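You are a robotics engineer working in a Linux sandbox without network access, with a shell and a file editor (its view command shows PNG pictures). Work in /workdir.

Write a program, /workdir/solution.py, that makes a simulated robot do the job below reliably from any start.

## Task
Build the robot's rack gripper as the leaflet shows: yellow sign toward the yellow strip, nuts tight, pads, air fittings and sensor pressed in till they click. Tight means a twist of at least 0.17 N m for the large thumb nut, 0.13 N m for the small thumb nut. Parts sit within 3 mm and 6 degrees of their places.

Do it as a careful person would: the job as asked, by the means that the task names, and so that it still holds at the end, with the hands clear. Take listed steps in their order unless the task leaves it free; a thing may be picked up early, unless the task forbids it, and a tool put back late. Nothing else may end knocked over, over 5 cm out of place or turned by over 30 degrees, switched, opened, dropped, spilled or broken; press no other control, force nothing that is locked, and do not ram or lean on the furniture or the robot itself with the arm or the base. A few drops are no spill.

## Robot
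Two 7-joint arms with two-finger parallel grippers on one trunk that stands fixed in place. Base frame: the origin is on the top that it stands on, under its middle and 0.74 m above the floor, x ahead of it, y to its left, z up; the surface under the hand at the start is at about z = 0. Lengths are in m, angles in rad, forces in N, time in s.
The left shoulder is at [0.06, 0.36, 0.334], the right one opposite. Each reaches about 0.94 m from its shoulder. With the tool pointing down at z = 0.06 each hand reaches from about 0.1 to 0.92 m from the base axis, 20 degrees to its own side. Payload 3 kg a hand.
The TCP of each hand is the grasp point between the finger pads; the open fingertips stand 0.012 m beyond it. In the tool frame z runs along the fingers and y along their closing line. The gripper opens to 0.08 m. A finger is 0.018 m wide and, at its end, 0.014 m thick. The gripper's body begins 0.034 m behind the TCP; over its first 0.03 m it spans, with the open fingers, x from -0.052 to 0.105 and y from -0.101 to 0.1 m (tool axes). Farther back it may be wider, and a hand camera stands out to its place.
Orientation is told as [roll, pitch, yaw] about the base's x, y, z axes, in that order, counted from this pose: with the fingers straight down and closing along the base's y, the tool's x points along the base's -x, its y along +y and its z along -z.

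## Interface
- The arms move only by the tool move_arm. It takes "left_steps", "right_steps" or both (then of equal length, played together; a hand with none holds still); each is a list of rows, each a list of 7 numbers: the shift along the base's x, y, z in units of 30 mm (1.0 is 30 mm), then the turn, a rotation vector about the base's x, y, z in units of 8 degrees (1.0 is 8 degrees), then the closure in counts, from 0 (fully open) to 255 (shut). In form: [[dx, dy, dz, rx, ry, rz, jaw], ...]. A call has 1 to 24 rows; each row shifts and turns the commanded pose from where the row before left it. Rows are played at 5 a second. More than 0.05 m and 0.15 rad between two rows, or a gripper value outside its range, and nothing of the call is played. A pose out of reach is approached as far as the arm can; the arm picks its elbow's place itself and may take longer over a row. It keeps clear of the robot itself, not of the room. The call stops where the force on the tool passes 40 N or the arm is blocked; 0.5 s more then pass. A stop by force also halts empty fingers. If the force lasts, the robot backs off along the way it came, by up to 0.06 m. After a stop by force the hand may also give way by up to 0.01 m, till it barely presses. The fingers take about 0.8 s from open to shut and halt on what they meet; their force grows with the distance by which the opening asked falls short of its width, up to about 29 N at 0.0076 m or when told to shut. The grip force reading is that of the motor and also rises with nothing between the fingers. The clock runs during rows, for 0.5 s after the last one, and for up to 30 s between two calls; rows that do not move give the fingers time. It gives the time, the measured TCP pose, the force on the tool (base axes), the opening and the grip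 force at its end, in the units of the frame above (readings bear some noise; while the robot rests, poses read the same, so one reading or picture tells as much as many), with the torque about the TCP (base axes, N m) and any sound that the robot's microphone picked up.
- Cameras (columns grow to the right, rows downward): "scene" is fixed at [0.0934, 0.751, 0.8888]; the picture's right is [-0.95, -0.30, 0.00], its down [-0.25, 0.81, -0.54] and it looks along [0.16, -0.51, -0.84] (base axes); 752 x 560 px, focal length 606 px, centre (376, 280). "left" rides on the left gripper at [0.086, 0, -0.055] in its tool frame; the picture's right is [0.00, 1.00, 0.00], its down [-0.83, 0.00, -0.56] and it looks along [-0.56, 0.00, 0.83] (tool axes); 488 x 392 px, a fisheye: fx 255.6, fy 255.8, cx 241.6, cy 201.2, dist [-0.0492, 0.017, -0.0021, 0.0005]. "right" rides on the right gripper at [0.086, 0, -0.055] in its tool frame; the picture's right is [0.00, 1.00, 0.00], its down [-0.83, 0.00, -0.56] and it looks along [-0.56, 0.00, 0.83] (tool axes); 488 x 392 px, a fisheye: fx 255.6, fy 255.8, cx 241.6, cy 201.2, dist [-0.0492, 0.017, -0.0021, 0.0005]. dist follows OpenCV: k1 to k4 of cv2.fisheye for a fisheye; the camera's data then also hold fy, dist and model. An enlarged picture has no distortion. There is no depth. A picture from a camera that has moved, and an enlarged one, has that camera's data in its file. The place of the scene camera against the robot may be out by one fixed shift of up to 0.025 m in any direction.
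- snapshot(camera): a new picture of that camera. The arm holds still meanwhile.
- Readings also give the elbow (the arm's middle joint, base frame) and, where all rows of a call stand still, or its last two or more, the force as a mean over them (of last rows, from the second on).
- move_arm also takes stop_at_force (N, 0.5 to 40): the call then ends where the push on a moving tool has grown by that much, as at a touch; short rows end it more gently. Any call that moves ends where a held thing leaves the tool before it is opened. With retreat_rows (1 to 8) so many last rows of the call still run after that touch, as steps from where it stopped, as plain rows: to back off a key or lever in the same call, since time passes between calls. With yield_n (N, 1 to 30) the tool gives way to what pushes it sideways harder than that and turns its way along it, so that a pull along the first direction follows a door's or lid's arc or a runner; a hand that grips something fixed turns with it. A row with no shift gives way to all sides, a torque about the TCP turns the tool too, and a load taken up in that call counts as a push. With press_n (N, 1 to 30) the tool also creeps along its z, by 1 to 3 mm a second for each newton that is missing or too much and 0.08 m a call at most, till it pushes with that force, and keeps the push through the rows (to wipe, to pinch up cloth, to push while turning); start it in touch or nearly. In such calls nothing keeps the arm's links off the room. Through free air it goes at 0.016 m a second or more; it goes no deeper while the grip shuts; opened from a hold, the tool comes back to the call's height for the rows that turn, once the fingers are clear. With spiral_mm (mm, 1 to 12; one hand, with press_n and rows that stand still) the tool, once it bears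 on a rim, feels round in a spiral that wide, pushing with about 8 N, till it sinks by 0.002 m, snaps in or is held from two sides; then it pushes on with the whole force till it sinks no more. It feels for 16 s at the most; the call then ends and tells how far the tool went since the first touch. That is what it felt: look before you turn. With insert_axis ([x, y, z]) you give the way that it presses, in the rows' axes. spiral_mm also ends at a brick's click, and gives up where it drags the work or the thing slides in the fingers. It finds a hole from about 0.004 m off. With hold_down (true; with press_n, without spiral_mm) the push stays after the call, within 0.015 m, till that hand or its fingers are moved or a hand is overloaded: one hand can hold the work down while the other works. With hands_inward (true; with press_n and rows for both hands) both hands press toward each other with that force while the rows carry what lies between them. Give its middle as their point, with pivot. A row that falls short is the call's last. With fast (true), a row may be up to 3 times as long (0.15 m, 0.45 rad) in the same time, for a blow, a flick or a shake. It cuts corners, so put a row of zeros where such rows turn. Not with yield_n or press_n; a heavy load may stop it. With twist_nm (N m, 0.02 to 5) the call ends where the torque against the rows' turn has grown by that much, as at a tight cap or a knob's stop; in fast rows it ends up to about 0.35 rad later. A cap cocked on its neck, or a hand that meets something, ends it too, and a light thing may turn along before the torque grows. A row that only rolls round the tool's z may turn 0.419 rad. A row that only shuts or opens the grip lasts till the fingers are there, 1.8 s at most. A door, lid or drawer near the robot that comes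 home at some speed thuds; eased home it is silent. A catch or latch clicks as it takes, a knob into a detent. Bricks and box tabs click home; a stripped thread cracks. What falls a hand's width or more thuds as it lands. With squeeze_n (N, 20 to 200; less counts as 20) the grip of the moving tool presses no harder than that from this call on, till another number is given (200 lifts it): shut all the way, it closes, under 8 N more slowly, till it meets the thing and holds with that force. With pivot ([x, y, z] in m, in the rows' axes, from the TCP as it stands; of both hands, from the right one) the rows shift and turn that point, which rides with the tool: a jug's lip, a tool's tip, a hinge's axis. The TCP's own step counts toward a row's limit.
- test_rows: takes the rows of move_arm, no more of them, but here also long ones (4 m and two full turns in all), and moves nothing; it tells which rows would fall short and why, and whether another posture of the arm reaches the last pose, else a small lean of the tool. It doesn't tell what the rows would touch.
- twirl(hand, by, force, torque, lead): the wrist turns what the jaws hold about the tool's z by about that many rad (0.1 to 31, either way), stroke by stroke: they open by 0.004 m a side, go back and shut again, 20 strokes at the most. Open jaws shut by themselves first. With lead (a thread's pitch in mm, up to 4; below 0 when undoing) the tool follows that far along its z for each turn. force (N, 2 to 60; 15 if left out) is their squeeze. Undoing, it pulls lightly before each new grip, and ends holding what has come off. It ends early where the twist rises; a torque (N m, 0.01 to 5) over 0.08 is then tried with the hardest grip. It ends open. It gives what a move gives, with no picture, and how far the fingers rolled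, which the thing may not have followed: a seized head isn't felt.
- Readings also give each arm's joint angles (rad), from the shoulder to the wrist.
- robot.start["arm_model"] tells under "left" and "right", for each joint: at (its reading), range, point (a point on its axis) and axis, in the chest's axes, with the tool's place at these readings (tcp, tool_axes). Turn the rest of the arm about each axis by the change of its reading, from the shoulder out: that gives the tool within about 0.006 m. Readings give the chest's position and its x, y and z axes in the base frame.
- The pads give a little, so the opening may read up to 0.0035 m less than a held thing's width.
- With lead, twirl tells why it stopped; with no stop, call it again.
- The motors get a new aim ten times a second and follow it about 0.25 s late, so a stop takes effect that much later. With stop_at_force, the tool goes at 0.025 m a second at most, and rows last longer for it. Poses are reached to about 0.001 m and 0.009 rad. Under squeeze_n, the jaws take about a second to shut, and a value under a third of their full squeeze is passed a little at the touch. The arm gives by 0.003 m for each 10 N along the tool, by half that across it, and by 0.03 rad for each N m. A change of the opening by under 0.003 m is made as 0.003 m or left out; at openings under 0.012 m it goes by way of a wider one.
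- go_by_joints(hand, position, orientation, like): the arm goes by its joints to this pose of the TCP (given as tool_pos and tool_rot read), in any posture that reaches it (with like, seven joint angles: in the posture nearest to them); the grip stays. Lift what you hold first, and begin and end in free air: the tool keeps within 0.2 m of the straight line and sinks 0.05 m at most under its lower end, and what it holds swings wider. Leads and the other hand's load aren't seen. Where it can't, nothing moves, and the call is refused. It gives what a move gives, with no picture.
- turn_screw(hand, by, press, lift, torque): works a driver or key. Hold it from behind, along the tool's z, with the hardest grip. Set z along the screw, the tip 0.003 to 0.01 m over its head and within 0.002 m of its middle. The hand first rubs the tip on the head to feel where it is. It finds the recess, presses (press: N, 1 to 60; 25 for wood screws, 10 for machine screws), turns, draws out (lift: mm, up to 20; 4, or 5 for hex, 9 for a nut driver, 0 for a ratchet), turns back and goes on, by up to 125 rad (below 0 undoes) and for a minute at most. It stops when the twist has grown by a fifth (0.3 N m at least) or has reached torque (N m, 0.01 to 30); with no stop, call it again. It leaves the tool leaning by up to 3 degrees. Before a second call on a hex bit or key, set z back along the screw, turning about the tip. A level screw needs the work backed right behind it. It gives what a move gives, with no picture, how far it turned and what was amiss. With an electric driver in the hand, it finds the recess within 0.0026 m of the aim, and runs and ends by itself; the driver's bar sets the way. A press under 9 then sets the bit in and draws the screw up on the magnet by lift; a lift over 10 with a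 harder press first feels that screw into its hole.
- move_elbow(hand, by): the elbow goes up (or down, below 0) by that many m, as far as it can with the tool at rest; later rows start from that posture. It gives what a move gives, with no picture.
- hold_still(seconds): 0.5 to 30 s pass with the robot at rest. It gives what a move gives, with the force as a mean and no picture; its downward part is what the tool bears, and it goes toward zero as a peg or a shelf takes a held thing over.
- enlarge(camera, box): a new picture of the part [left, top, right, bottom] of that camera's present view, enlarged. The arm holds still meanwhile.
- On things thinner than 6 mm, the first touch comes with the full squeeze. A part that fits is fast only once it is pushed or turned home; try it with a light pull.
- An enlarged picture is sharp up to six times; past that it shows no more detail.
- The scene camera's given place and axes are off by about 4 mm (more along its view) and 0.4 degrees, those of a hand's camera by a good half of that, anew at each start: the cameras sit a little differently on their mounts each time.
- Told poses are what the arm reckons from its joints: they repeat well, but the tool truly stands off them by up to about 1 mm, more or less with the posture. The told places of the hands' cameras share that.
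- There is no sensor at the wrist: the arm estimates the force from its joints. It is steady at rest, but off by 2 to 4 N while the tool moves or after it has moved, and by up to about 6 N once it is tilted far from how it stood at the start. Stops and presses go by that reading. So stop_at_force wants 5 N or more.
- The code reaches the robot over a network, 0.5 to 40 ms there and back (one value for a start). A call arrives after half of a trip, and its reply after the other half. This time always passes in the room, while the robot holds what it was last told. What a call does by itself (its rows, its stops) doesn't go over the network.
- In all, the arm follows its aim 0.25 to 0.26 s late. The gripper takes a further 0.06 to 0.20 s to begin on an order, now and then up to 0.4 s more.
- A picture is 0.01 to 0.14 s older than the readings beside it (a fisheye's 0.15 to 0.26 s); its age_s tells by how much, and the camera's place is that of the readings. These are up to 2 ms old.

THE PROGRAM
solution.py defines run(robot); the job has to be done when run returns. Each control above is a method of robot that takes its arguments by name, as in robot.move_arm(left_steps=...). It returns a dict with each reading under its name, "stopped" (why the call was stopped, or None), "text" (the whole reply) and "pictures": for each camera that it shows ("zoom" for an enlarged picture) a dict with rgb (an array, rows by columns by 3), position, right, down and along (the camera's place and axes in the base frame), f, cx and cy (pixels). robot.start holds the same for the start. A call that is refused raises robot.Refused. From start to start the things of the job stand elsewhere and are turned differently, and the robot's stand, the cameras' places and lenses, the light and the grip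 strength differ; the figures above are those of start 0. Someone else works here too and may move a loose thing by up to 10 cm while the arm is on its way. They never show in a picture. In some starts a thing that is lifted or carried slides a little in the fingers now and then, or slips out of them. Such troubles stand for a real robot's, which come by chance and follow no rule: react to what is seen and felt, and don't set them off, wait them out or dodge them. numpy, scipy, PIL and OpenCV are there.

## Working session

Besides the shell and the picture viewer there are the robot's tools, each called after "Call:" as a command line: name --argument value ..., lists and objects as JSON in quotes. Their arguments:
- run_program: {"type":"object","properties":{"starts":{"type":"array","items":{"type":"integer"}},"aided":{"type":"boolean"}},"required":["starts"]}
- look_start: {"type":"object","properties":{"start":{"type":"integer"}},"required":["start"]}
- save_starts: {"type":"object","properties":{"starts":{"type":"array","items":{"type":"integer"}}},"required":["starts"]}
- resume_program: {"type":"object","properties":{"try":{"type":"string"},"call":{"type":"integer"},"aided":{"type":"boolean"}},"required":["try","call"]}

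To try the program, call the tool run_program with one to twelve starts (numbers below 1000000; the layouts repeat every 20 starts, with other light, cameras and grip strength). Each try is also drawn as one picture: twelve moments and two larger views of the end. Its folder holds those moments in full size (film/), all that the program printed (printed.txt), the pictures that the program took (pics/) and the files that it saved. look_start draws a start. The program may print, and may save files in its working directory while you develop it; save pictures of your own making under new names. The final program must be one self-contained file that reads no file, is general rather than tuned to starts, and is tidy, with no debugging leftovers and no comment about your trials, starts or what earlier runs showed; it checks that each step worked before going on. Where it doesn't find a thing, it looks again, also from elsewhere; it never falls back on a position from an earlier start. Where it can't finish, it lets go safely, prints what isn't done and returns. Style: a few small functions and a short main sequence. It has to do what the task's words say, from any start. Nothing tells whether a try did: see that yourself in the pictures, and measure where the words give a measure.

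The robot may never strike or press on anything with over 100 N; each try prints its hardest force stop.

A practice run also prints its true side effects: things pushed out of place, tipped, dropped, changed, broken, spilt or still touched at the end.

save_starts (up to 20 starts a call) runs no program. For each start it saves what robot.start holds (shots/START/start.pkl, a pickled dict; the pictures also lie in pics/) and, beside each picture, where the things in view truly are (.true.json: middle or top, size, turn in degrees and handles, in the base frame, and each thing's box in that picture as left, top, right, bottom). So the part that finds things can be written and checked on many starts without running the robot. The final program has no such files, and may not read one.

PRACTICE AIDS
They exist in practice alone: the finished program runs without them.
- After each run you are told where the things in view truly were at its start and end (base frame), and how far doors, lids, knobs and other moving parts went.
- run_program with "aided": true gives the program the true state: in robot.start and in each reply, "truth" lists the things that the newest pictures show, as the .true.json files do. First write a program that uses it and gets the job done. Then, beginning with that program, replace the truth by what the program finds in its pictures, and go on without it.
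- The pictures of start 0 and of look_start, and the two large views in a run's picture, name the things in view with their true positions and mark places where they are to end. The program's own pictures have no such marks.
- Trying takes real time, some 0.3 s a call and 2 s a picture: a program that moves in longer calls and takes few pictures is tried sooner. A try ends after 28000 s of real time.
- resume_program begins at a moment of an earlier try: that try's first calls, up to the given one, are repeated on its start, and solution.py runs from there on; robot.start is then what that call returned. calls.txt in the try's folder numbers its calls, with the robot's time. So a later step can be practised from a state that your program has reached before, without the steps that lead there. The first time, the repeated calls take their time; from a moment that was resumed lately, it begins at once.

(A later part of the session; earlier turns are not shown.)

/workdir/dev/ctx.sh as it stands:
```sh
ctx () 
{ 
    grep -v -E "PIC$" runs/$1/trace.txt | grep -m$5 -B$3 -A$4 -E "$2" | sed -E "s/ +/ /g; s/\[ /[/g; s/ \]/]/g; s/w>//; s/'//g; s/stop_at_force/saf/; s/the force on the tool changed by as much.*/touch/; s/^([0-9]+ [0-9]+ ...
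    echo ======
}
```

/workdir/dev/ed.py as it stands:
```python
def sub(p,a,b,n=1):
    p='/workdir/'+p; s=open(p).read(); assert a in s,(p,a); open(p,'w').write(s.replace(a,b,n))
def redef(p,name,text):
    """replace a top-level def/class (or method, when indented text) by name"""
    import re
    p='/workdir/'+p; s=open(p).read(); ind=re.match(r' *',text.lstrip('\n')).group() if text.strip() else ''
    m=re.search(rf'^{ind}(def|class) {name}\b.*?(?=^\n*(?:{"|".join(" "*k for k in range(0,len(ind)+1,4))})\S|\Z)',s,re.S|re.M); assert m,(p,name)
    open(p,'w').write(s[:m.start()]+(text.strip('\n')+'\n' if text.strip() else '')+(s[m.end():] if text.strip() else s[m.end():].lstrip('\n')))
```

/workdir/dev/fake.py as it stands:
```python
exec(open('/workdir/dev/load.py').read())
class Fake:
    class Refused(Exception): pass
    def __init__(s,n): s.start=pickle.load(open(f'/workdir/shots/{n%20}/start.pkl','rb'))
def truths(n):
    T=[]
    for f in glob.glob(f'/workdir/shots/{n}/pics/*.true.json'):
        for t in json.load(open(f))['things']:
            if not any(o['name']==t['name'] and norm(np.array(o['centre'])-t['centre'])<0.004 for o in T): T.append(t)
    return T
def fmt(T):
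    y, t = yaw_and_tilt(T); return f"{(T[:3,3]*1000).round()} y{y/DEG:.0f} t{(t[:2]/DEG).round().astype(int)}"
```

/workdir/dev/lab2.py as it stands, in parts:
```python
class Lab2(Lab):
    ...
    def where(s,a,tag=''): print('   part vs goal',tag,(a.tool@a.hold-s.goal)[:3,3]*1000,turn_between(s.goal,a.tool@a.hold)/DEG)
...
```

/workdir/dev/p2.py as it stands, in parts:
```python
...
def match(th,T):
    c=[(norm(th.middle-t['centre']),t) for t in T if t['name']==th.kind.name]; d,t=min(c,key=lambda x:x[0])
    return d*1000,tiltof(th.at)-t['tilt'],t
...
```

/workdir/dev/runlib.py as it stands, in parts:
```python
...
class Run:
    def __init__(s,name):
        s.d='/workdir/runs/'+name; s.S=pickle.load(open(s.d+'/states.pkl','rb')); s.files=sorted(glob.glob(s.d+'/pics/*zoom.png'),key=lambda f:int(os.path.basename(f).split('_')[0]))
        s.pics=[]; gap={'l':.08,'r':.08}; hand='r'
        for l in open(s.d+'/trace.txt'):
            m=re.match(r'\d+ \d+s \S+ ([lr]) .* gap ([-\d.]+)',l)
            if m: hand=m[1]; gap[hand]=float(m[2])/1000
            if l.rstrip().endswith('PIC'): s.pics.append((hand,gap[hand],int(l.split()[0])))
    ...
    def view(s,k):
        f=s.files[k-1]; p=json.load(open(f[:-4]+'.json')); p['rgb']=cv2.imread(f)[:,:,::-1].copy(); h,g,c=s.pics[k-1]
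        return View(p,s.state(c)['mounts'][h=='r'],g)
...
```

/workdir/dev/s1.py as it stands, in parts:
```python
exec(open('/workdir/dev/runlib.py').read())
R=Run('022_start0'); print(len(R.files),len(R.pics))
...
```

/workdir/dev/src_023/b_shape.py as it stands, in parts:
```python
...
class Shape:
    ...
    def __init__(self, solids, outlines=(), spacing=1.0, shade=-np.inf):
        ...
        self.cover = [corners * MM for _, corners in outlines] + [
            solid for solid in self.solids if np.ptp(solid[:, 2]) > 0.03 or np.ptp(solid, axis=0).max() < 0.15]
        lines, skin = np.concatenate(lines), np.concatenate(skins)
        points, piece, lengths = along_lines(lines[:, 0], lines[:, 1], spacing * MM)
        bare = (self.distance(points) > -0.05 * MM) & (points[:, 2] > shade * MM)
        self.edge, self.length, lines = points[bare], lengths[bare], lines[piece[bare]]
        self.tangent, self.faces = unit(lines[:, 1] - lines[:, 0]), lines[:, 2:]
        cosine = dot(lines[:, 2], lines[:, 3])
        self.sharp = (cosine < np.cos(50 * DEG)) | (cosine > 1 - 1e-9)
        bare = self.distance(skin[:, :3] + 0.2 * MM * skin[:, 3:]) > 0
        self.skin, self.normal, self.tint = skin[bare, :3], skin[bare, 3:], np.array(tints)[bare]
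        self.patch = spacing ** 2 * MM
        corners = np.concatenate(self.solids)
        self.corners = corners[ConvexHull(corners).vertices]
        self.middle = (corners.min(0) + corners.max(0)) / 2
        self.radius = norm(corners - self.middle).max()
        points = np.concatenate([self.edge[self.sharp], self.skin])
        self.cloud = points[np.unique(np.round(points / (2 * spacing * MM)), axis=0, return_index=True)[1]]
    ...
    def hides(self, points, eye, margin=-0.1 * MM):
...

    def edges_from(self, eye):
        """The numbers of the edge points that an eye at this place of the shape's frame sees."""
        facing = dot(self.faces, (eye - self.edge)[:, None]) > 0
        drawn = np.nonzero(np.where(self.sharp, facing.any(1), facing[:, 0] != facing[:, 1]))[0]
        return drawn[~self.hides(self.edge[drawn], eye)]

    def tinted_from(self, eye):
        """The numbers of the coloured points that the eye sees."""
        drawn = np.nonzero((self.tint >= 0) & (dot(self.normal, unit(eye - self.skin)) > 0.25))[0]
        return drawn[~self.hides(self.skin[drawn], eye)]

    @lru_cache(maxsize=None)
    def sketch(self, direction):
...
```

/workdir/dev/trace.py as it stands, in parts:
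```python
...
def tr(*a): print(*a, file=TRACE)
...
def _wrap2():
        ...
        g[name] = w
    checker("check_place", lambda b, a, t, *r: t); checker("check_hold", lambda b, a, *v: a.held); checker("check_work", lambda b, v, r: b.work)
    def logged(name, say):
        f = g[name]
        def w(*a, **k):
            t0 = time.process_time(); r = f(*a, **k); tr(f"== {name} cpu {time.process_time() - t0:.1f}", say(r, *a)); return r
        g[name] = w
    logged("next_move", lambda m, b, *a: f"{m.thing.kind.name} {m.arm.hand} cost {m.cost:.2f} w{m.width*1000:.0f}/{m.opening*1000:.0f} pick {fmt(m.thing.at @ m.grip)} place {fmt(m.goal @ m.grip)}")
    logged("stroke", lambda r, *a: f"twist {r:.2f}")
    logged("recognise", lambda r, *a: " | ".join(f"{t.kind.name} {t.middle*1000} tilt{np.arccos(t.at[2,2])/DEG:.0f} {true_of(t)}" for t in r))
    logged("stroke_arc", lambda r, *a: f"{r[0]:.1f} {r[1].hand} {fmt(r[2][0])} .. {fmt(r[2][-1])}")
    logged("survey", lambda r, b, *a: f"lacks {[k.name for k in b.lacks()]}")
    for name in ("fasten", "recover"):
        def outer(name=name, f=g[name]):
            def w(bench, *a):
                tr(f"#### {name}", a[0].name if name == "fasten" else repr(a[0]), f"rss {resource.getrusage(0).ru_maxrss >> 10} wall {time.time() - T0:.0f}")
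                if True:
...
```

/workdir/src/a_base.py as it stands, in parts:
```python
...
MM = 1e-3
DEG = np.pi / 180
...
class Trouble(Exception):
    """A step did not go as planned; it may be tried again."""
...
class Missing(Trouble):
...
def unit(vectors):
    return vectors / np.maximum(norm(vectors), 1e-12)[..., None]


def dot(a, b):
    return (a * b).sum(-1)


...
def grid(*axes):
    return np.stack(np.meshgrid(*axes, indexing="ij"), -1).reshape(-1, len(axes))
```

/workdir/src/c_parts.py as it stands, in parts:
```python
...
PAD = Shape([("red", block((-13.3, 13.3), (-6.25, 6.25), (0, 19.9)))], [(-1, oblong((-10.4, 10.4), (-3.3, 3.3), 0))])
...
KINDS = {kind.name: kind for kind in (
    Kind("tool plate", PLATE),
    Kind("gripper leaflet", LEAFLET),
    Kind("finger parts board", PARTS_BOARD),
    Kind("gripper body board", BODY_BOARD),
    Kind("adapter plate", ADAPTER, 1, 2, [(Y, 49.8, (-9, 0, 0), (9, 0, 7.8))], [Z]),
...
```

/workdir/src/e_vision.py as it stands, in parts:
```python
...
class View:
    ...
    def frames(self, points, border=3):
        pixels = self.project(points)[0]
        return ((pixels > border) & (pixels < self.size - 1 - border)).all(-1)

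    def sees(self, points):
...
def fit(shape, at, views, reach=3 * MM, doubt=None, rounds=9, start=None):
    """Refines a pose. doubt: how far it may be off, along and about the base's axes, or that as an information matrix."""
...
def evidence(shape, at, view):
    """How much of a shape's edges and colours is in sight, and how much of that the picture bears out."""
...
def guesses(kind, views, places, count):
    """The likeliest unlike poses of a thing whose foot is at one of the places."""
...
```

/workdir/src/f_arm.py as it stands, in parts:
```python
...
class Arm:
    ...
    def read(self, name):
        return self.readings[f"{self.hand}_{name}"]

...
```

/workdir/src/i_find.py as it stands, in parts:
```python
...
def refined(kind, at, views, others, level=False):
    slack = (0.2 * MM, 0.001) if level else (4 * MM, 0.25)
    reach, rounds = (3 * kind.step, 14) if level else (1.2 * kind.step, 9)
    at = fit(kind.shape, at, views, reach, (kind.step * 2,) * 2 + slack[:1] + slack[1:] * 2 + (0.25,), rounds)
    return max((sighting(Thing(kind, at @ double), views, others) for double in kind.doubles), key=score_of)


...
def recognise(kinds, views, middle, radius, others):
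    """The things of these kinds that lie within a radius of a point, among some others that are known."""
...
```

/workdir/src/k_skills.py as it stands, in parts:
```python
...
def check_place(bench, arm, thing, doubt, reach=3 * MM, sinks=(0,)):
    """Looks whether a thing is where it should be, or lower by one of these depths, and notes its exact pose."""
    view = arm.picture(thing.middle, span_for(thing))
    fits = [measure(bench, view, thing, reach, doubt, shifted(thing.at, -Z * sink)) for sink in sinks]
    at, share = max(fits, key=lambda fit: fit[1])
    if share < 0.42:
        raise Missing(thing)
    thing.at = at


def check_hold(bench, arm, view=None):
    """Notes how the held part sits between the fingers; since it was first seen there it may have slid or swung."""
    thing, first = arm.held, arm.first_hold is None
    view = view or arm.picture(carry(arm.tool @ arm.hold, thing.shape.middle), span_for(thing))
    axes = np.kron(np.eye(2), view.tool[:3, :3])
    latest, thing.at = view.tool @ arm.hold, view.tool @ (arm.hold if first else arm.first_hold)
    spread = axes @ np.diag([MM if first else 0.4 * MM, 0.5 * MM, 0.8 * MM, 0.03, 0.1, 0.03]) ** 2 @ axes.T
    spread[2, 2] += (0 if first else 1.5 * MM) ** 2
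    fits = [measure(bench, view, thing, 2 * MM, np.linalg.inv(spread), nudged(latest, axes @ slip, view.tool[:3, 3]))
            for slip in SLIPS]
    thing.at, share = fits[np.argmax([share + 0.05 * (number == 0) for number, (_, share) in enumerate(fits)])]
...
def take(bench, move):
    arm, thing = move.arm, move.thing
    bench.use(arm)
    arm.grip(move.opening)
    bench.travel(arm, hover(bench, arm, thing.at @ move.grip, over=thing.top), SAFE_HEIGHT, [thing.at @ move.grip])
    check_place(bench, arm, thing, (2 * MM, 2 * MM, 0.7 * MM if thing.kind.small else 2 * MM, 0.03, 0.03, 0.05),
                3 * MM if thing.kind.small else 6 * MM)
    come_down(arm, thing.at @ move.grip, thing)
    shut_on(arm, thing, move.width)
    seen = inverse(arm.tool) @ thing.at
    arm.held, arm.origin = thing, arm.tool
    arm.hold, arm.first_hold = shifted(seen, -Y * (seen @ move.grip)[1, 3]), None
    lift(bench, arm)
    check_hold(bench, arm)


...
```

View /tmp/m.png

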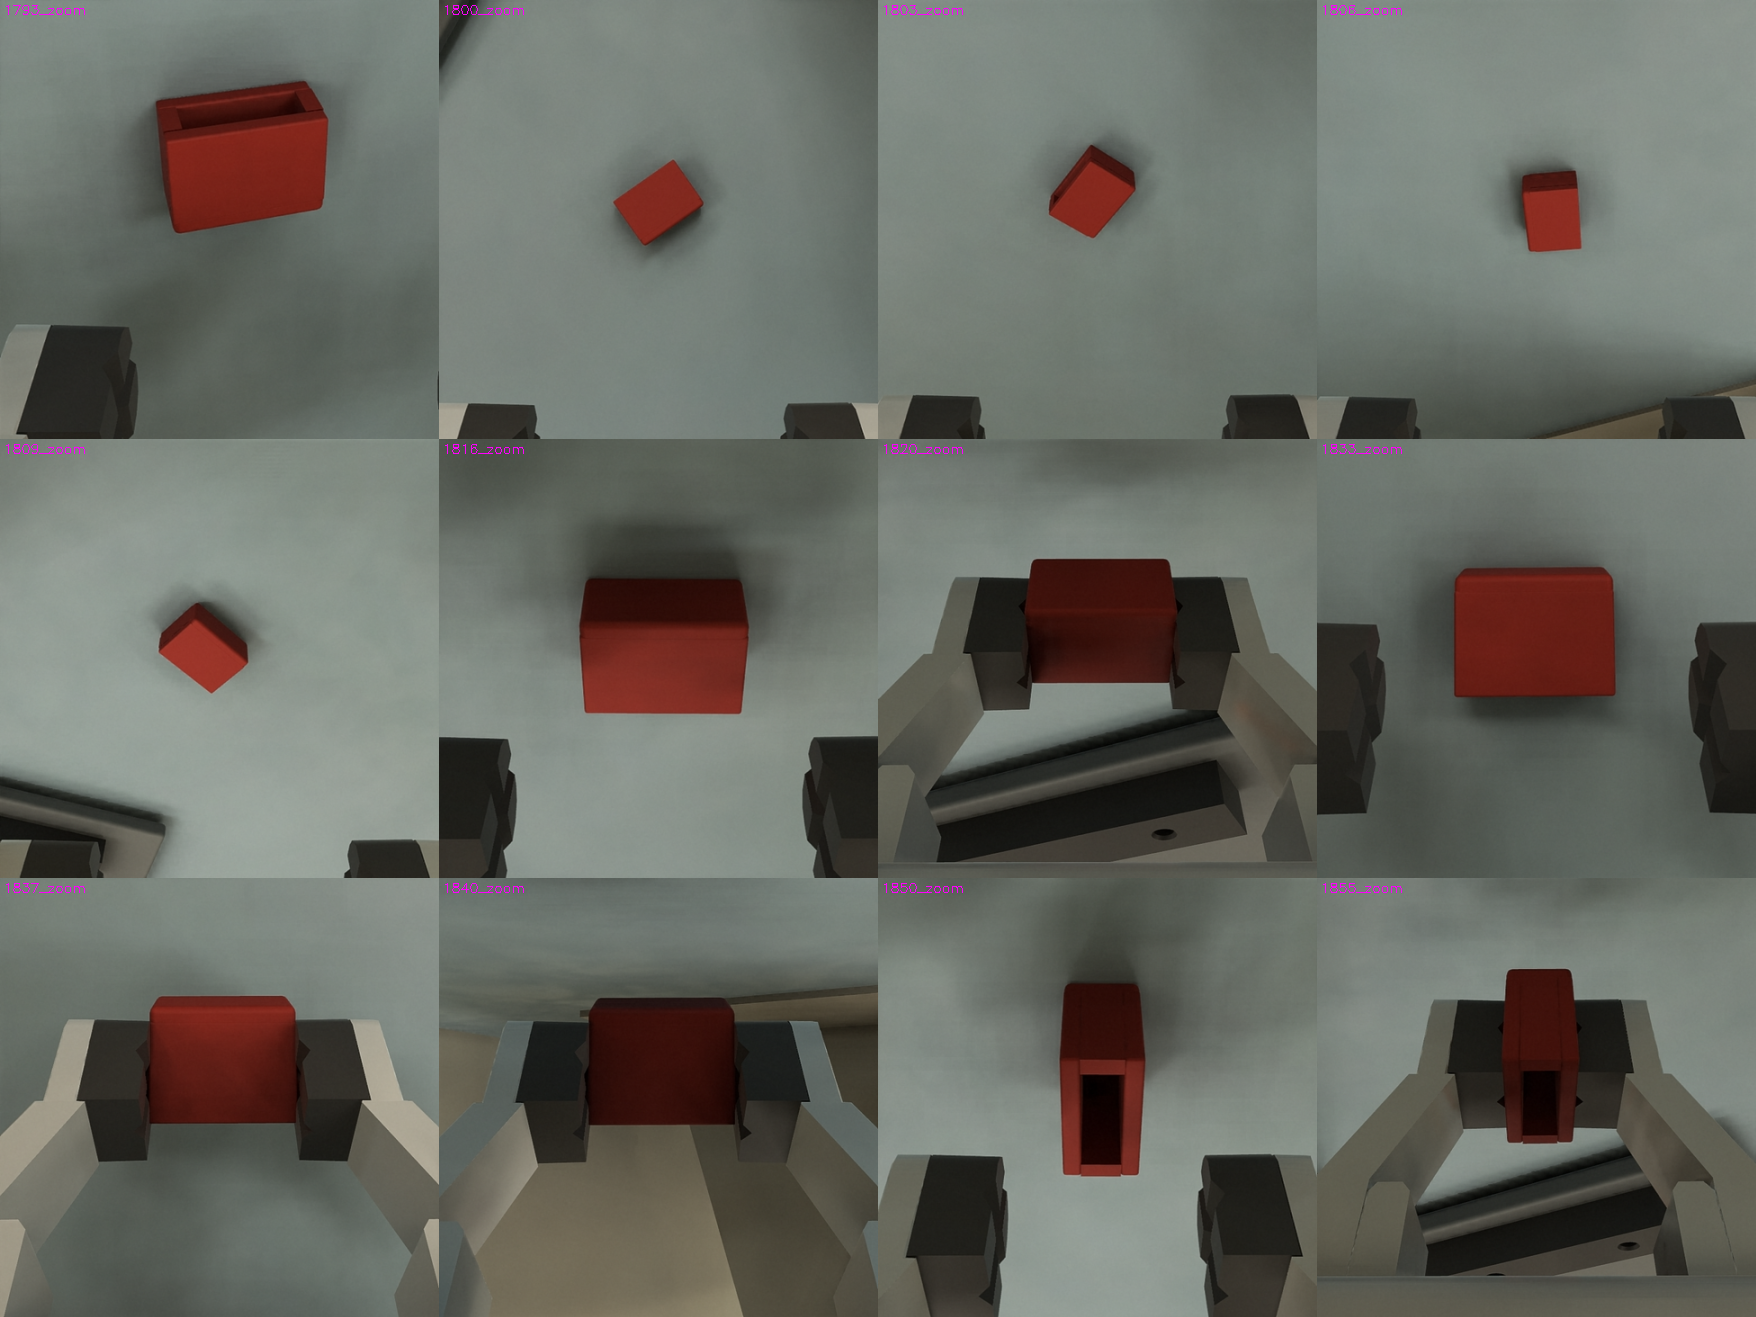

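```bash
cd /workdir && cat dev/data.py | head -20; cat > /tmp/p.py <<'E'
exec(open('/workdir/dev/runlib.py').read())
np.set_printoptions(precision=2,suppress=True,linewidth=200)
for name in sys.argv[1:]:
  R=Run(name); L=open(R.d+'/trace.txt').read().split('\n'); pick=None
  for i,l in enumerate(L):
    m=re.match(r'== next_move cpu \S+ (.*) (left|right) cost .* pick \[(.*?)\]',l)
    if m: pick=np.array(m[3].split(),float)/1000; kind=KINDS[m[1]]
    m=re.match(r'   check_place v(\d+) .* z (\S+) (\S+) ',l)
    if m and pick is not None:
        if len(kind.doubles)>1 and kind.small and float(m[3])>.42:
            v=R.view(int(m[1])); places=np.concatenate([pick*(1,1,0)+grid(*[np.arange(-.03,.03,kind.step)]*2,[z]) for z in (0,.011)])
            places=places[v.frames(places+.01*Z)]
            best=max((refined(kind,at,[v],[]) for at in guesses(kind,[v],places,8)),key=score_of).thing
            out=[]
            for d in kind.doubles:
                at=fit(kind.shape,best.at@d,[v],2*MM,(2*MM,2*MM,.7*MM,.03,.03,.05)); seen,found=evidence(kind.shape,at,v); out+=[(found-.45*seen)*1000,found/seen]
            print(name,m[1],kind.name,'was',m[3],l[l.find('tilt'):],np.array(out),f'{out[2]/out[0]:.2f}')
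        pick=None
E
OPENBLAS_NUM_THREADS=1 python3 /tmp/p.py 025_start8 025_start12 025_start1 2>&1 | sort -k3,4 | cut -c1-130
```

```text
exec(open('/workdir/dev/fake.py').read())
import os
RUNS={10:'019_start10',**{s%100:f'020_start{s}' for s in (*range(100,110),111,112)}}
for d in sorted(glob.glob('/workdir/runs/021_start*')): RUNS[int(d.split('start')[1])%20]=os.path.basename(d)
def dataset(n):
    d='/workdir/runs/'+RUNS[n]; J=json.load(open(d+'/log.json')); out=[]
    for l,f in zip(J['log'],sorted(glob.glob(d+'/pics/*zoom.png'))):
        p=json.load(open(f[:-4]+'.json')); p['rgb']=cv2.imread(f)[:,:,::-1].copy(); l=dict(l,pic=p,file=f); out.append(l)
    return out,J['truth']
def calibrated(n):
    """views with calibrated mounts, cached"""
    L,T=dataset(n); f=f'/workdir/dev/cal{n}.pkl'
    if not os.path.exists(f):
        b=Bench(Fake(n)); t=[t for t in T if t['name']=='tool plate'][0]; P=flat(*t['centre'][:2],0,t['yaw']*DEG)@flat(0,.003); M={}
        for a in b.arms:
            M['plate'+a.hand]=a.calibrate([View(l['pic'],CAMERA,l['gap']) for l in L if l['tag']=='cal' and l['hand']==a.hand],P); M[a.hand]=a.mount
        pickle.dump(M,open(f,'wb'))
    M=pickle.load(open(f,'rb'))
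    for l in L: l['view']=View(l['pic'],M[l['hand']],l['gap'])
    return L,T,M
025_start1 142 finger pad was 0.93 tilt90 [83.11  0.8  66.83  0.79] 0.80
025_start1 145 finger pad was 0.84 tilt90 [107.6    0.9   89.46   0.91] 0.83
025_start1 148 finger pad was 0.92 tilt0 [64.44  0.82 47.51  0.67] 0.74
025_start1 153 finger pad was 0.94 tilt90 [81.77  0.79 65.36  0.78] 0.80
025_start1 156 finger pad was 0.9 tilt90 [111.04   0.92  89.41   0.91] 0.81
025_start1 159 finger pad was 0.9 tilt0 [43.65  0.79 39.85  0.7 ] 0.91
025_start12 161 finger pad was 0.82 tilt90 [83.36  0.8  63.77  0.77] 0.76
025_start12 164 finger pad was 0.88 tilt0 [65.86  0.83 51.39  0.69] 0.78
025_start12 169 finger pad was 0.92 tilt80 [41.51  0.7  57.97  0.75] 1.40
025_start12 172 finger pad was 0.88 tilt90 [102.57   0.88  79.     0.85] 0.77
025_start12 175 finger pad was 0.91 tilt0 [62.7   0.91 47.82  0.72] 0.76
025_start8 156 finger pad was 0.88 tilt115 [97.67  0.86 69.18  0.83] 0.71
025_start8 159 finger pad was 0.77 tilt90 [96.09  0.85 87.08  0.89] 0.91
025_start8 167 finger pad was 0.88 tilt90 [103.33   0.88  81.51   0.87] 0.79
025_start8 170 finger pad was 0.86 tilt0 [57.11  0.88 41.42  0.69] 0.73
025_start8 180 finger pad was 0.73 tilt90 [87.35  0.93 66.91  0.74] 0.77
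025_start8 183 finger pad was 0.85 tilt90 [92.65  0.88 82.82  0.92] 0.89
025_start8 186 finger pad was 0.89   [87.61  0.86 68.22  0.85] 0.78
025_start1 113 gripper finger was 0.82 tilt0 [119.75   0.83  20.5    0.53] 0.17
025_start1 119 gripper finger was 0.88 tilt0 [131.97   0.88  25.02   0.55] 0.19
025_start12 104 gripper finger was 0.81 tilt0 [122.76   0.84  34.24   0.58] 0.28
025_start12 110 gripper finger was 0.84 tilt0 [65.79  0.64 14.89  0.5 ] 0.23
025_start8 115 gripper finger was 0.89 tilt0 [133.78   0.88  32.96   0.58] 0.25
025_start8 121 gripper finger was 0.76 tilt0 [108.5    0.8   18.39   0.52] 0.17
025_start1 102 large thumb nut was 0.91 tilt90 [47.29  0.7  21.41  0.61] 0.45
025_start1 105 large thumb nut was 0.82 tilt0 [76.83  0.82 27.32  0.59] 0.36
025_start1 91 large thumb nut was 0.69 tilt0 [68.45  0.78 32.15  0.61] 0.47
025_start1 99 large thumb nut was 0.87 tilt180 [78.57  0.89 55.41  0.72] 0.71
025_start12 88 large thumb nut was 0.84 tilt0 [78.6   0.84 35.99  0.64] 0.46
025_start12 96 large thumb nut was 0.88 tilt0 [90.16  0.88 28.62  0.6 ] 0.32
025_start8 107 large thumb nut was 0.83 tilt0 [77.62  0.83 22.58  0.57] 0.29
025_start8 99 large thumb nut was 0.88 tilt0 [87.16  0.88 25.05  0.58] 0.29
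025_start1 125 small thumb nut was 0.82 tilt0 [43.09  0.72 14.37  0.54] 0.33
025_start1 134 small thumb nut was 0.83 tilt0 [64.8   0.84  7.21  0.5 ] 0.11
025_start12 116 small thumb nut was 0.88 tilt0 [74.04  0.88 11.23  0.52] 0.15
025_start12 125 small thumb nut was 0.83 tilt0 [63.13  0.84 10.01  0.51] 0.16
025_start12 130 small thumb nut was 0.85 tilt38 [66.23  0.85  6.77  0.5 ] 0.10
025_start12 144 small thumb nut was 0.83 tilt90 [43.28  0.84 17.74  0.62] 0.41
025_start12 150 small thumb nut was 0.85 tilt90 [43.69  0.74 18.09  0.6 ] 0.41
025_start12 153 small thumb nut was 0.84 tilt0 [65.29  0.84 10.55  0.52] 0.16
025_start8 127 small thumb nut was 0.8 tilt0 [67.59  0.86  3.64  0.48] 0.05
025_start8 136 small thumb nut was 0.84 tilt90 [35.34  0.66 11.18  0.52] 0.32
025_start8 141 small thumb nut was 0.81 tilt90 [51.33  0.85 20.81  0.65] 0.41
025_start8 144 small thumb nut was 0.8 tilt90 [22.09  0.59  8.01  0.5 ] 0.36
025_start8 147 small thumb nut was 0.85 tilt0 [68.3   0.85  7.24  0.5 ] 0.11
```

```bash
cd /workdir && python3 - <<'E'
import sys; sys.path.insert(0,'dev')
from ed import *
sub('src/b_shape.py','''        self.sharp = (cosine < np.cos(50 * DEG)) | (cosine > 1 - 1e-9)
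''','''        self.drawn = cosine > 1 - 1e-9
        self.sharp = self.drawn | (cosine < np.cos(50 * DEG))
''')
redef('src/b_shape.py','edges_from','''
    def edges_from(self, eye):
        """The numbers of the edge points that an eye at this place of the shape's frame sees; no outline seen edge on."""
        facing = dot(self.faces, unit(eye - self.edge)[:, None]) > 0.3 * self.drawn[:, None]
        shown = np.nonzero(np.where(self.sharp, facing.any(1), facing[:, 0] != facing[:, 1]))[0]
        return shown[~self.hides(self.edge[shown], eye)]
''')
redef('src/b_shape.py','tinted_from','''
    def tinted_from(self, eye):
        """The numbers of the coloured points that the eye sees."""
        shown = np.nonzero((self.tint >= 0) & (dot(self.normal, unit(eye - self.skin)) > 0.25))[0]
        return shown[~self.hides(self.skin[shown], eye)]
''')
E
cat dev/fake.py | head -12; sed -i 's/if len(kind.doubles)>1 and kind.small/if kind.shape is PAD/' /tmp/p.py
OPENBLAS_NUM_THREADS=1 python3 /tmp/p.py 025_start8 025_start12 025_start1 025_start4 025_start5 2>&1 | cut -c1-130
cat > /tmp/q.py <<'E'
exec(open('/workdir/dev/runlib.py').read())
np.set_printoptions(precision=2,suppress=True,linewidth=200)
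R=Run('025_start8'); V=[R.view(k) for k in (176,177,178,179)]
t=recognise([KINDS['finger pad']],V,np.array([.517,-.234,.015]),.05,[])[0]
for d in t.kind.doubles: print((t.at@d)[:3,2],[np.round(1000*(evidence(PAD,t.at@d,v)@(-.45,1)),1) for v in V])
E
OPENBLAS_NUM_THREADS=1 python3 /tmp/q.py
```

```text
exec(open('/workdir/dev/load.py').read())
class Fake:
    class Refused(Exception): pass
    def __init__(s,n): s.start=pickle.load(open(f'/workdir/shots/{n%20}/start.pkl','rb'))
def truths(n):
    T=[]
    for f in glob.glob(f'/workdir/shots/{n}/pics/*.true.json'):
        for t in json.load(open(f))['things']:
            if not any(o['name']==t['name'] and norm(np.array(o['centre'])-t['centre'])<0.004 for o in T): T.append(t)
    return T
def fmt(T):
    y, t = yaw_and_tilt(T); return f"{(T[:3,3]*1000).round()} y{y/DEG:.0f} t{(t[:2]/DEG).round().astype(int)}"
025_start8 156 finger pad was 0.88 tilt115 [57.24  0.75 50.85  0.66] 0.89
025_start8 159 finger pad was 0.77 tilt90 [87.9   0.9  87.08  0.89] 0.99
025_start8 167 finger pad was 0.88 tilt90 [83.52  0.93 83.5   0.93] 1.00
025_start8 170 finger pad was 0.86 tilt0 [57.11  0.88 41.42  0.69] 0.73
025_start8 180 finger pad was 0.73 tilt90 [87.35  0.93 66.91  0.74] 0.77
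025_start8 183 finger pad was 0.85 tilt90 [84.44  0.88 83.7   0.87] 0.99
025_start8 186 finger pad was 0.89   [87.61  0.86 68.22  0.85] 0.78
025_start12 161 finger pad was 0.82 tilt90 [58.72  0.79 58.35  0.79] 0.99
025_start12 164 finger pad was 0.88 tilt0 [65.86  0.83 51.39  0.69] 0.78
025_start12 169 finger pad was 0.92 tilt80 [66.39  0.85 65.83  0.85] 0.99
025_start12 172 finger pad was 0.88 tilt90 [79.    0.85 78.67  0.85] 1.00
025_start12 175 finger pad was 0.91 tilt0 [62.7   0.91 47.82  0.72] 0.76
025_start1 142 finger pad was 0.93 tilt90 [81.4   0.94 81.    0.93] 1.00
025_start1 145 finger pad was 0.84 tilt90 [89.59  0.91 89.18  0.9 ] 1.00
025_start1 148 finger pad was 0.92 tilt0 [64.44  0.82 47.51  0.67] 0.74
025_start1 153 finger pad was 0.94 tilt90 [55.52  0.78 55.43  0.78] 1.00
025_start1 156 finger pad was 0.9 tilt90 [89.41  0.91 88.98  0.9 ] 1.00
025_start1 159 finger pad was 0.9 tilt0 [66.39  0.83 49.17  0.68] 0.74
025_start4 135 finger pad was 0.9 tilt90 [90.45  0.91 90.1   0.91] 1.00
025_start4 138 finger pad was 0.86 tilt0 [57.3   0.88 41.29  0.69] 0.72
025_start4 143 finger pad was 0.94 tilt180 [116.31   0.95  90.07   0.95] 0.77
025_start4 146 finger pad was 0.91   [98.13  0.95 70.79  0.94] 0.72
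025_start4 149 finger pad was 0.88 tilt90 [80.73  0.91 80.67  0.91] 1.00
025_start4 152 finger pad was 0.91 tilt0 [56.92  0.88 41.55  0.69] 0.73
025_start5 135 finger pad was 0.88 tilt90 [83.68  0.93 83.52  0.93] 1.00
025_start5 138 finger pad was 0.88 tilt0 [74.57  0.88 56.43  0.71] 0.76
025_start5 143 finger pad was 0.87 tilt180 [95.23  0.93 67.8   0.92] 0.71
025_start5 146 finger pad was 0.9 tilt90 [88.45  0.9  87.32  0.9 ] 0.99
025_start5 149 finger pad was 0.87 tilt0 [56.59  0.87 40.82  0.69] 0.72
[ 0.9  -0.43  0.03] [np.float64(81.8), np.float64(92.8), np.float64(83.2), np.float64(96.4)]
[-0.9   0.43 -0.03] [np.float64(82.2), np.float64(92.6), np.float64(82.8), np.float64(76.2)]
```

```bash
cd /workdir && python3 - <<'E'
import sys; sys.path.insert(0,'dev')
from ed import *
sub('src/k_skills.py','''        raise Missing(thing)
    thing.at = at

''','''        raise Missing(thing)
    thing.at = at
    return view


def check_way_round(view, thing):
    """Looks whether a thing doesn't rather lie the other way round; if so, notes that."""
    poses = thing.at @ thing.kind.doubles
    scores = [evidence(thing.shape, at, view) @ (-0.45, 1) for at in poses]
    if scores[-1] > scores[0] + 9 * MM:
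        thing.at = poses[-1]
        raise Trouble(f"the {thing.kind.name} lies the other way round")

''')
sub('src/k_skills.py','''    check_place(bench, arm, thing, (2 * MM, 2 * MM, 0.7 * MM if thing.kind.small else 2 * MM, 0.03, 0.03, 0.05),
                3 * MM if thing.kind.small else 6 * MM)
''','''    rise, reach = (0.7 * MM, 3 * MM) if thing.kind.small else (2 * MM, 6 * MM)
    check_way_round(check_place(bench, arm, thing, (2 * MM, 2 * MM, rise, 0.03, 0.03, 0.05), reach), thing)
''')
sub('dev/trace.py','''    logged("stroke",''','''    way_ = g["check_way_round"]
    def _way(view, thing):
        tr("   way", [round(1000 * float(evidence(thing.shape, at, view) @ (-0.45, 1))) for at in thing.at @ thing.kind.doubles]); way_(view, thing)
    g["check_way_round"] = _way
    logged("stroke",''')
E
. dev/ctx.sh; ctx 025_start8 "recover.*no room" 32 22 1 170;  ctx 025_start8 "recover.*can't be reached" 7 0 1 170; ctx 025_start1 "recover.*no grip" 6 22 1 200;  ctx 025_start5 "recover.*can't be reached" 7 0 1 200
```

```text
== recognise cpu 10.1 red air fitting [383.9 -301.6 6.2] tilt93 true[0.1 -0.4 0.8] tilt92
#### fasten red air fitting rss 554 wall 572
192 444s unwind>move r 8 [440.1 -294.9 360.7] y-166 t[0 0] F [1.3 0.7 -0.4] Tz -0.29 gap 40.0 
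193 450s use>unwind r go_by_joints {position: [0.5083825103491044, -0.3218801309939908, 0.4139], orientation: [0, 0, 0.08481246162822985], like: [0.08481246162822985, -0.
== next_move cpu 0.8 red air fitting right cost 2.83 w13/29 pick [383.7 -295.6 15.8] y87 t[-4 3] place [425.5 -360. 16.9] y-0 t[0 0]
196 451s grip>stay r 1 [508.1 -322.1 413.6] y5 t[0 0] F [0.9 1.1 -0.1] Tz -0.18 gap 29.0 
198 455s travel>follomove r 17 [383.4 -294.9 46.1] y87 t[-4 3] F [1.3 0.4 -0.4] Tz -0.42 gap 29.0 q[0.3 0.2 -0.2 2.9 -0.8 0. -0.7] 
 check_place v54 red air fitting d [0. 0.7 0.1] [1. -0.1 0.1] z 6.8 0.87 true[0. -1.1 0.8] tilt92
200 458s come_down>move r 11 {saf: 12} [384.2 -295. 15.6] y87 t[-4 2] F [0.9 0.9 0.6] Tz -0.09 gap 29.0 
201 459s grip>stay r 1 [384.2 -295. 15.5] y87 t[-4 2] F [0.8 0.9 0.7] Tz -0.1 gap 12.6 
202 461s lift>move r 6 [384.2 -295. 45.8] y87 t[-4 2] F [1.4 0.7 -0.9] Tz -0.25 gap 12.5 
 check_hold v55 red air fitting d [-0.1 0.7 -0.3] [0.8 -0. 0.4] z 36.6 0.88 0.88 0.63 0.5 0.4 0.4 0.55 true[-0.4 -1.8 1.7] tilt92
205 465s travel>follomove r 15 [424.9 -360.1 41.1] y-0 t[0 1] F [0.8 1.2 1.] Tz -0.23 gap 12.5 q[0. 0.2 -0. 2.8 0. 0.1 0.] 
 check_hold v56 red air fitting d [-0.1 0.4 -0.4] [-0. 0.1 -0.] z 31.8 0.85 0.71 0.45 0.71 0.52 0.4 0.45 true[-1.5 -0.2 1.3] tilt91
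207 467s set_down>move r 5 [424.9 -360.4 23.6] y-1 t[0 0] F [0.8 0.5 -0.3] Tz -0.17 gap 12.5 
208 469s lower>move r 10 {saf: 9} [426.1 -359.2 15.2] y-0 t[0 1] F [0.4 1.1 3.7] Tz -0.16 gap 12.5 
209 470s grip>stay r 1 [425.9 -359. 14.] y-0 t[0 1] F [0.8 0.9 0.4] Tz -0.19 gap 29.4 
210 472s lift>move r 6 [426.1 -358.7 43.4] y-0 t[0 1] F [1.1 1.7 -0.9] Tz -0.32 gap 29.4 
== next_move cpu 1.1 red air fitting right cost 1.84 w13/29 pick [428.7 -360. 15.7] y-0 t[0 45] place [390.9 79.9 50.9] y-112 t[0 -45]
213 474s grip>stay r 1 [426.1 -358.7 43.4] y-0 t[0 1] F [1.1 1.7 -1.1] Tz -0.31 gap 29.4 
215 477s travel>follomove r 13 [428.5 -360.5 46.3] y-0 t[0 45] F [1.5 -1.6 -1.2] Tz -0.43 gap 29.4 q[0. 0.5 -0. 2.2 0. 1.2 -0.] 
 check_place v57 red air fitting d [0. 1.1 -0.] [-0. 0.3 0.3] z 7.0 0.85 true[-1. -0.1 0.1] tilt92
217 480s come_down>move r 11 {saf: 12} [428.4 -358.7 15.4] y1 t[0 45] F [0.6 -0.3 -0.1] Tz -0.34 gap 29.4 
218 481s grip>stay r 1 [428.4 -358.7 15.4] y1 t[0 45] F [0.5 -0.3 -0.1] Tz -0.35 gap 12.3 
219 483s lift>move r 6 [428.3 -358.7 46.1] y0 t[0 45] F [0.6 0.4 -0.7] Tz -0.17 gap 12.2 
 check_hold v58 red air fitting d [-0. 0.2 -0.4] [-0. 2. 0.2] z 38.0 0.87 0.87 0.37 0.86 0.87 0.85 0.87 true[-0.9 -0.4 0.8] tilt93
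222 489s travel>follomove r 24 [468. -128.1 219.5] y138 t[0 -6] F [0.6 1.1 -0.4] Tz -0.18 gap 12.0 q[0.4 -0.1 0.1 2.4 0.1 0.8 -2.] 
223 494s travel>follomove r 22 [390. 80.1 101.9] y-112 t[0 -47] F [0.9 0.6 1.1] Tz -0.43 gap 12.0 q[0.7 0.9 0.4 1.4 -0.4 1.7 -3.2] 
 check_work v59 work d [-0.5 0.3 0.] [0. 0. -0.] z -0.8 0.79 true[-0. -0.1 1.3] tilt0
225 497s line_up>move r 12 {saf: 15} [391.3 80.3 67.8] y-111 t[0 -47] F [0.9 -0.3 1.5] Tz -0.2 gap 12.0 
 check_hold v60 red air fitting d [0.3 0.5 -1.] [5.5 -1.7 0.] z 41.0 0.81 0.61 0.33 0.69 0.77 0.44 0.81 true[-0.4 -1.7 0.6] tilt6
 check_work v60 work d [0.4 -0. -0.1] [0. 0. -0.2] z -0.9 0.9 true[-0.4 -0.1 1.4] tilt0
#### recover Trouble(there is no room for the hand as the red air fitting now sits in it) rss 554 wall 635
227 499s lift>move l 4 [249.8 680.3 420.] y45 t[0 0] F [-1.1 -0.1 1.8] Tz -0.19 gap 40.0 
228 500s grip>stay l 1 [249.8 680.3 419.9] y45 t[0 0] F [-1. -0.1 1.6] Tz -0.19 gap 40.0 
229 502s lift>move r 6 [391.1 80.3 98.3] y-111 t[0 -47] F [2.4 -0.1 1.1] Tz -0.4 gap 12.0 
231 507s travel>follomove r 24 [471.4 -192.3 220.3] y104 t[0 7] F [0.4 1. -0.7] Tz -0.26 gap 12.0 q[0.2 -0.1 0.2 2.5 -0.1 0.8 -1.3] 
232 512s travel>follomove r 22 [429.4 -359.5 46.] y1 t[0 45] F [1.3 0.3 -1.1] Tz -0.19 gap 11.8 q[-0. 0.5 0. 2.2 -0. 1.2 0.] 
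233 514s put_back>move r 9 {saf: 12} [428.4 -359.2 25.5] y0 t[0 45] F [1. -1. -0.1] Tz -0.35 gap 11.8 
234 517s lower>move r 12 {saf: 9} [428.5 -358.2 18.1] y1 t[0 45] F [1.4 -1.1 0.4] Tz -0.32 gap 11.8 STOP touch
235 518s lower>move r 7 {saf: 9} [428.7 -358.1 18.1] y1 t[0 45] F [1.6 -0.9 0.] Tz -0.3 gap 11.8 STOP touch
236 519s grip>stay r 1 [428.6 -358.1 18.] y1 t[0 45] F [1.8 -1. -1.3] Tz -0.31 gap 29.0 
237 521s lift>move r 6 [428.7 -358.1 47.4] y1 t[0 45] F [0.9 -0.8 -2.1] Tz -0.39 gap 29.0 
238 522s lift>move r 4 [428.7 -358.1 47.4] y1 t[0 45] F [0.9 -0.9 -2.1] Tz -0.42 gap 29.0 
239 523s grip>stay r 1 [428.7 -358.1 47.4] y1 t[0 45] F [0.8 -0.7 -2.1] Tz -0.4 gap 39.8 
241 525s look_round>follomove r 7 [459.3 -354.2 152.1] y5 t[0 34] F [2.1 -0.4 -1.1] Tz -0.27 gap 39.8 
244 530s look_round>follomove r 19 [422.3 -314.9 150.6] y-94 t[0 0] F [1.5 0.2 0.] Tz -0.15 gap 39.8 
247 535s look_round>follomove r 23 [388.7 -389.4 151.1] y45 t[0 0] F [1.9 1.7 -1.3] Tz -0.22 gap 39.8 
250 540s look_round>follomove r 23 [463.6 -353.6 150.2] y-175 t[0 0] F [1.9 1.5 -0.8] Tz -0.02 gap 39.8 
== recognise cpu 6.7 red air fitting [419.2 -357.9 6.6] tilt92 true[-0.2 -0.1 0.4] tilt92
#### fasten red air fitting rss 554 wall 680
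== next_move cpu 1.6 red air fitting right cost 2.66 w35/51 pick [419.5 -358.2 15.] y91 t[2 -2] place [500.6 -339.6 15.4] y30 t[0 5]
254 549s grip>stay r 1 [463.5 -353.6 150.1] y-175 t[0 0] F [1.9 1.6 -1.] Tz -0.02 gap 50.9 
256 553s travel>follomove r 17 [418.9 -358.5 46.2] y91 t[2 -2] F [1. 1.1 0.2] Tz -0.19 gap 50.9 q[0.4 0.2 -0.3 2.8 0.5 0.2 -2.] 
 check_place v65 red air fitting d [-0.1 0.3 0.1] [-0.1 -0.2 -0.1] z 7.3 0.91 true[-0.1 -0.5 0.4] tilt92
======
1272 1908s travel>follomove l 13 [276.4 -250.5 120.3] y-86 t[-1 -16] F [1.4 -1.3 -0.2] Tz 0.05 gap 35.0 q[-1.6 -0.5 2.8 2. 0.6 0.4 -0.7] left hand out of reach, approache
 check_place v136 small thumb nut d [-0.8 -1.4 0.2] [0.3 0. -0.4] z 8.0 0.84 true[0.4 1.6 0.9] tilt90
1274 1910s come_down>move l 24 {saf: 12} [270.2 -255.7 104.2] y-87 t[-1 -16] F [-0.7 -0.5 0.6] Tz 0.12 gap 35.0 left hand out of reach, approached as far as the arm can: 
1275 1911s come_down>move l 8 {saf: 12} [269. -256.7 100.5] y-87 t[-1 -16] F [-0.6 -0.9 0.5] Tz 0.21 gap 35.0 left hand out of reach, approached as far as the arm can: ro
1276 1916s come_down>move l 24 {saf: 12} [268.9 -256.6 100.5] y-87 t[-1 -16] F [-0.8 -0.6 0.5] Tz 0.23 gap 35.0 
1277 1922s come_down>move l 24 {saf: 12} [268.9 -256.6 100.5] y-87 t[-1 -16] F [-0.4 -0.7 0.6] Tz 0.22 gap 35.0 
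1278 1922s come_down>move l 2 {saf: 12} [268.9 -256.6 100.5] y-87 t[-1 -16] F [-0.7 -0.7 0.5] Tz 0.22 gap 35.0 
#### recover Missing("the small thumb nut cant be reached as it lies") rss 687 wall 2219
======
356 next_move>reaches>reaches>can_follow TEST 11 right hand would fall short: row 10, 11 (row 10: the arm would meet the other arm; short by 0.083 m and 0.122 rad; no clear posture reaches the last po
357 next_move>reaches>reaches>can_follow TEST 11 right hand would fall short: row 6, 7, 8, 9, 10, 11 (row 6: joint 2, 7 at its end (1 is at the shoulder); short by 0.12 m and 0.297 rad; no clear postu
358 next_move>reaches>reaches>can_follow TEST 11 right hand would fall short: row 11 (row 11: the arm would meet the robots body; short by 0.087 m and 0.0 rad; no clear posture reaches the last pose f
359 next_move>reaches>reaches>can_follow TEST 11 right hand would fall short: row 6, 7, 8, 9, 10, 11 (row 6: joint 2, 7 at its end (1 is at the shoulder); short by 0.102 m and 0.279 rad; no clear post
360 next_move>reaches>reaches>can_follow TEST 11 right hand would fall short: row 10, 11 (row 10: the arm would meet the other arm; short by 0.034 m and 0.07 rad; no clear posture reaches the last pos
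361 next_move>reaches>reaches>can_follow TEST 11 right hand would fall short: row 7, 8, 9, 10, 11 (row 7: joint 2, 7 at its end (1 is at the shoulder); short by 0.046 m and 0.07 rad; no clear posture 
#### recover Trouble(no grip is found for the gripper body) rss 694 wall 908
362 767s lift>move l 4 [249.7 679.7 420.4] y45 t[0 0] F [0.5 -0.4 0.3] Tz -0.04 gap 66.5 
363 768s grip>stay l 1 [249.7 679.7 420.3] y45 t[0 0] F [0.5 -0.4 0.4] Tz -0.04 gap 39.3 
364 769s lift>move r 4 [250.3 -679.7 419.] y-45 t[0 0] F [0.3 1.3 -3.2] Tz -0.08 gap 28.8 
365 770s grip>stay r 1 [250.3 -679.7 418.9] y-45 t[0 0] F [0.5 1.2 -3.] Tz -0.08 gap 39.8 
#### fasten gripper body rss 694 wall 910
366 next_move>reaches>reaches>can_follow TEST 11 right hand would fall short: row 10, 11 (row 10: the arm would meet the other arm; short by 0.034 m and 0.017 rad; no clear posture reaches the last po
367 next_move>reaches>reaches>can_follow TEST 12 right hand would fall short: row 5, 6, 7, 8, 9, 10, 11, 12 (row 5: joint 2, 7 at its end (1 is at the shoulder); short by 0.034 m and 0.157 rad; no cle
369 787s travel>follomove r 4 [250.2 -679.8 419.8] y-45 t[0 0] F [0.8 1.9 -1.9] Tz -0.05 gap 39.8 q[0. -0.9 -0.8 2.4 -0.6 1.5 0.3] 
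370 789s unwind>move l 4 [249.7 679.7 420.3] y45 t[0 0] F [0.5 -0.4 0.5] Tz -0.04 gap 39.3 
371 794s use>unwind l go_by_joints {position: [0.45103139768983147, 0.582598105112587, 0.4141], orientation: [0, 0, 0.5177021137760194], like: [-0.5177021137760194, -0.23318, 0.16354, 2.34729, 0.04346
== next_move cpu 16.2 gripper body left cost 3.98 w44/60 pick [240.6 448.7 38.4] y-81 t[0 -35] place [481. -327.1 26.9] y-60 t[0 -35]
374 796s grip>stay l 1 [450.7 582.4 414.1] y29 t[0 0] F [0.6 -1.7 0.6] Tz -0.13 gap 60.5 
376 801s travel>follomove l 20 [240.8 448.9 97.9] y-80 t[0 -35] F [-1. -0.6 0.8] Tz -0.02 gap 60.5 q[-1.9 -0.7 1.4 3. 1.2 1.3 -3.1] 
 check_place v82 gripper body d [0.5 0.4 0.7] [-0.2 -0.3 -0.] z 12.3 0.81 true[0.8 -1.6 -0.8] tilt0
378 805s come_down>move l 18 {saf: 12} [240.2 448.7 39.1] y-81 t[0 -35] F [-1.6 0. 2.4] Tz 0.2 gap 60.5 
379 807s settle>move l 4 [241.4 448.9 39.1] y-81 t[0 -35] F [-1.8 -0.1 2.1] Tz 0.14 gap 60.5 
380 808s grip>stay l 1 [241.4 448.9 39.] y-81 t[0 -35] F [-2.1 -0.4 3.2] Tz 0.15 gap 43.9 
381 810s lift>move l 6 [241.3 449. 68.6] y-81 t[0 -35] F [-1.7 -0.2 -3.2] Tz -0.03 gap 43.9 
 check_hold v83 gripper body d [-0.8 0.2 -0.3] [0.2 0.1 -0.6] z 41.4 0.82 0.42 0.44 0.46 0.67 0.67 0.35 true[1.4 -1.9 -0.9] tilt0
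384 817s travel>follomove l 24 [486.1 -287.9 121.4] y-61 t[0 -35] F [-1.6 -0.5 -2.9] Tz -0.06 gap 43.9 q[-1.4 -1.2 2.1 1.5 1.7 0.6 -1.] 
385 820s travel>follomove l 6 [481.7 -327.3 53.3] y-60 t[0 -36] F [-2.1 0.2 -3.2] Tz 0.08 gap 43.9 q[-1.4 -1.4 2.2 1.3 1.7 0.5 -0.9] 
 check_hold v84 gripper body d [-0.5 0.5 0.1] [0.4 0.1 0.] z 26.3 0.84 0.31 0.36 0.4 0.47 0.43 0.6 true[0.7 -1.3 -0.8] tilt0
======
325 673s come_down>move r 24 {saf: 12} [474.4 193.4 156.9] y73 t[0 -30] F [1.6 -3. -1.1] Tz 0.26 gap 60.1 right hand out of reach, approached as far as the arm can: row 6 (row 6: joint 1, 2 at its end
326 674s come_down>move r 24 {saf: 12} [473.4 194.2 156.9] y73 t[0 -30] F [0.4 -3.7 -0.5] Tz 0.25 gap 60.1 right hand out of reach, approached as far as the arm can: row 2 (row 2: joint 1, 2 at its en
327 675s come_down>move r 24 {saf: 12} [472.6 194.1 156.8] y73 t[0 -30] F [2.1 -3. 0.] Tz 0.14 gap 60.1 right hand out of reach, approached as far as the arm can: row 2 (row 2: joint 1, 2 at its end (
328 676s come_down>move r 24 {saf: 12} [472.4 194.1 155.6] y73 t[0 -30] F [3. -2.3 0.1] Tz 0.04 gap 60.1 right hand out of reach, approached as far as the arm can: row 2 (row 2: joint 1, 2 at its end 
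329 677s come_down>move r 24 {saf: 12} [471. 195.1 155.7] y73 t[0 -30] F [2.4 -3.2 -1.3] Tz 0.21 gap 60.1 right hand out of reach, approached as far as the arm can: row 2 (row 2: joint 1, 2 at its end
330 678s come_down>move r 24 {saf: 12} [470.2 194.8 156.] y73 t[0 -30] F [3.1 -2.1 -1.2] Tz 0.4 gap 60.1 right hand out of reach, approached as far as the arm can: row 2 (row 2: joint 1, 2 at its end 
331 679s come_down>move r 13 {saf: 12} [469.4 194.7 155.6] y73 t[1 -30] F [3.3 -4.7 -0.8] Tz 0.23 gap 60.1 right hand out of reach, approached as far as the arm can: row 2 (row 2: joint 1, 2 at its en
#### recover Missing("the gripper body cant be reached as it lies") rss 719 wall 812
======
```

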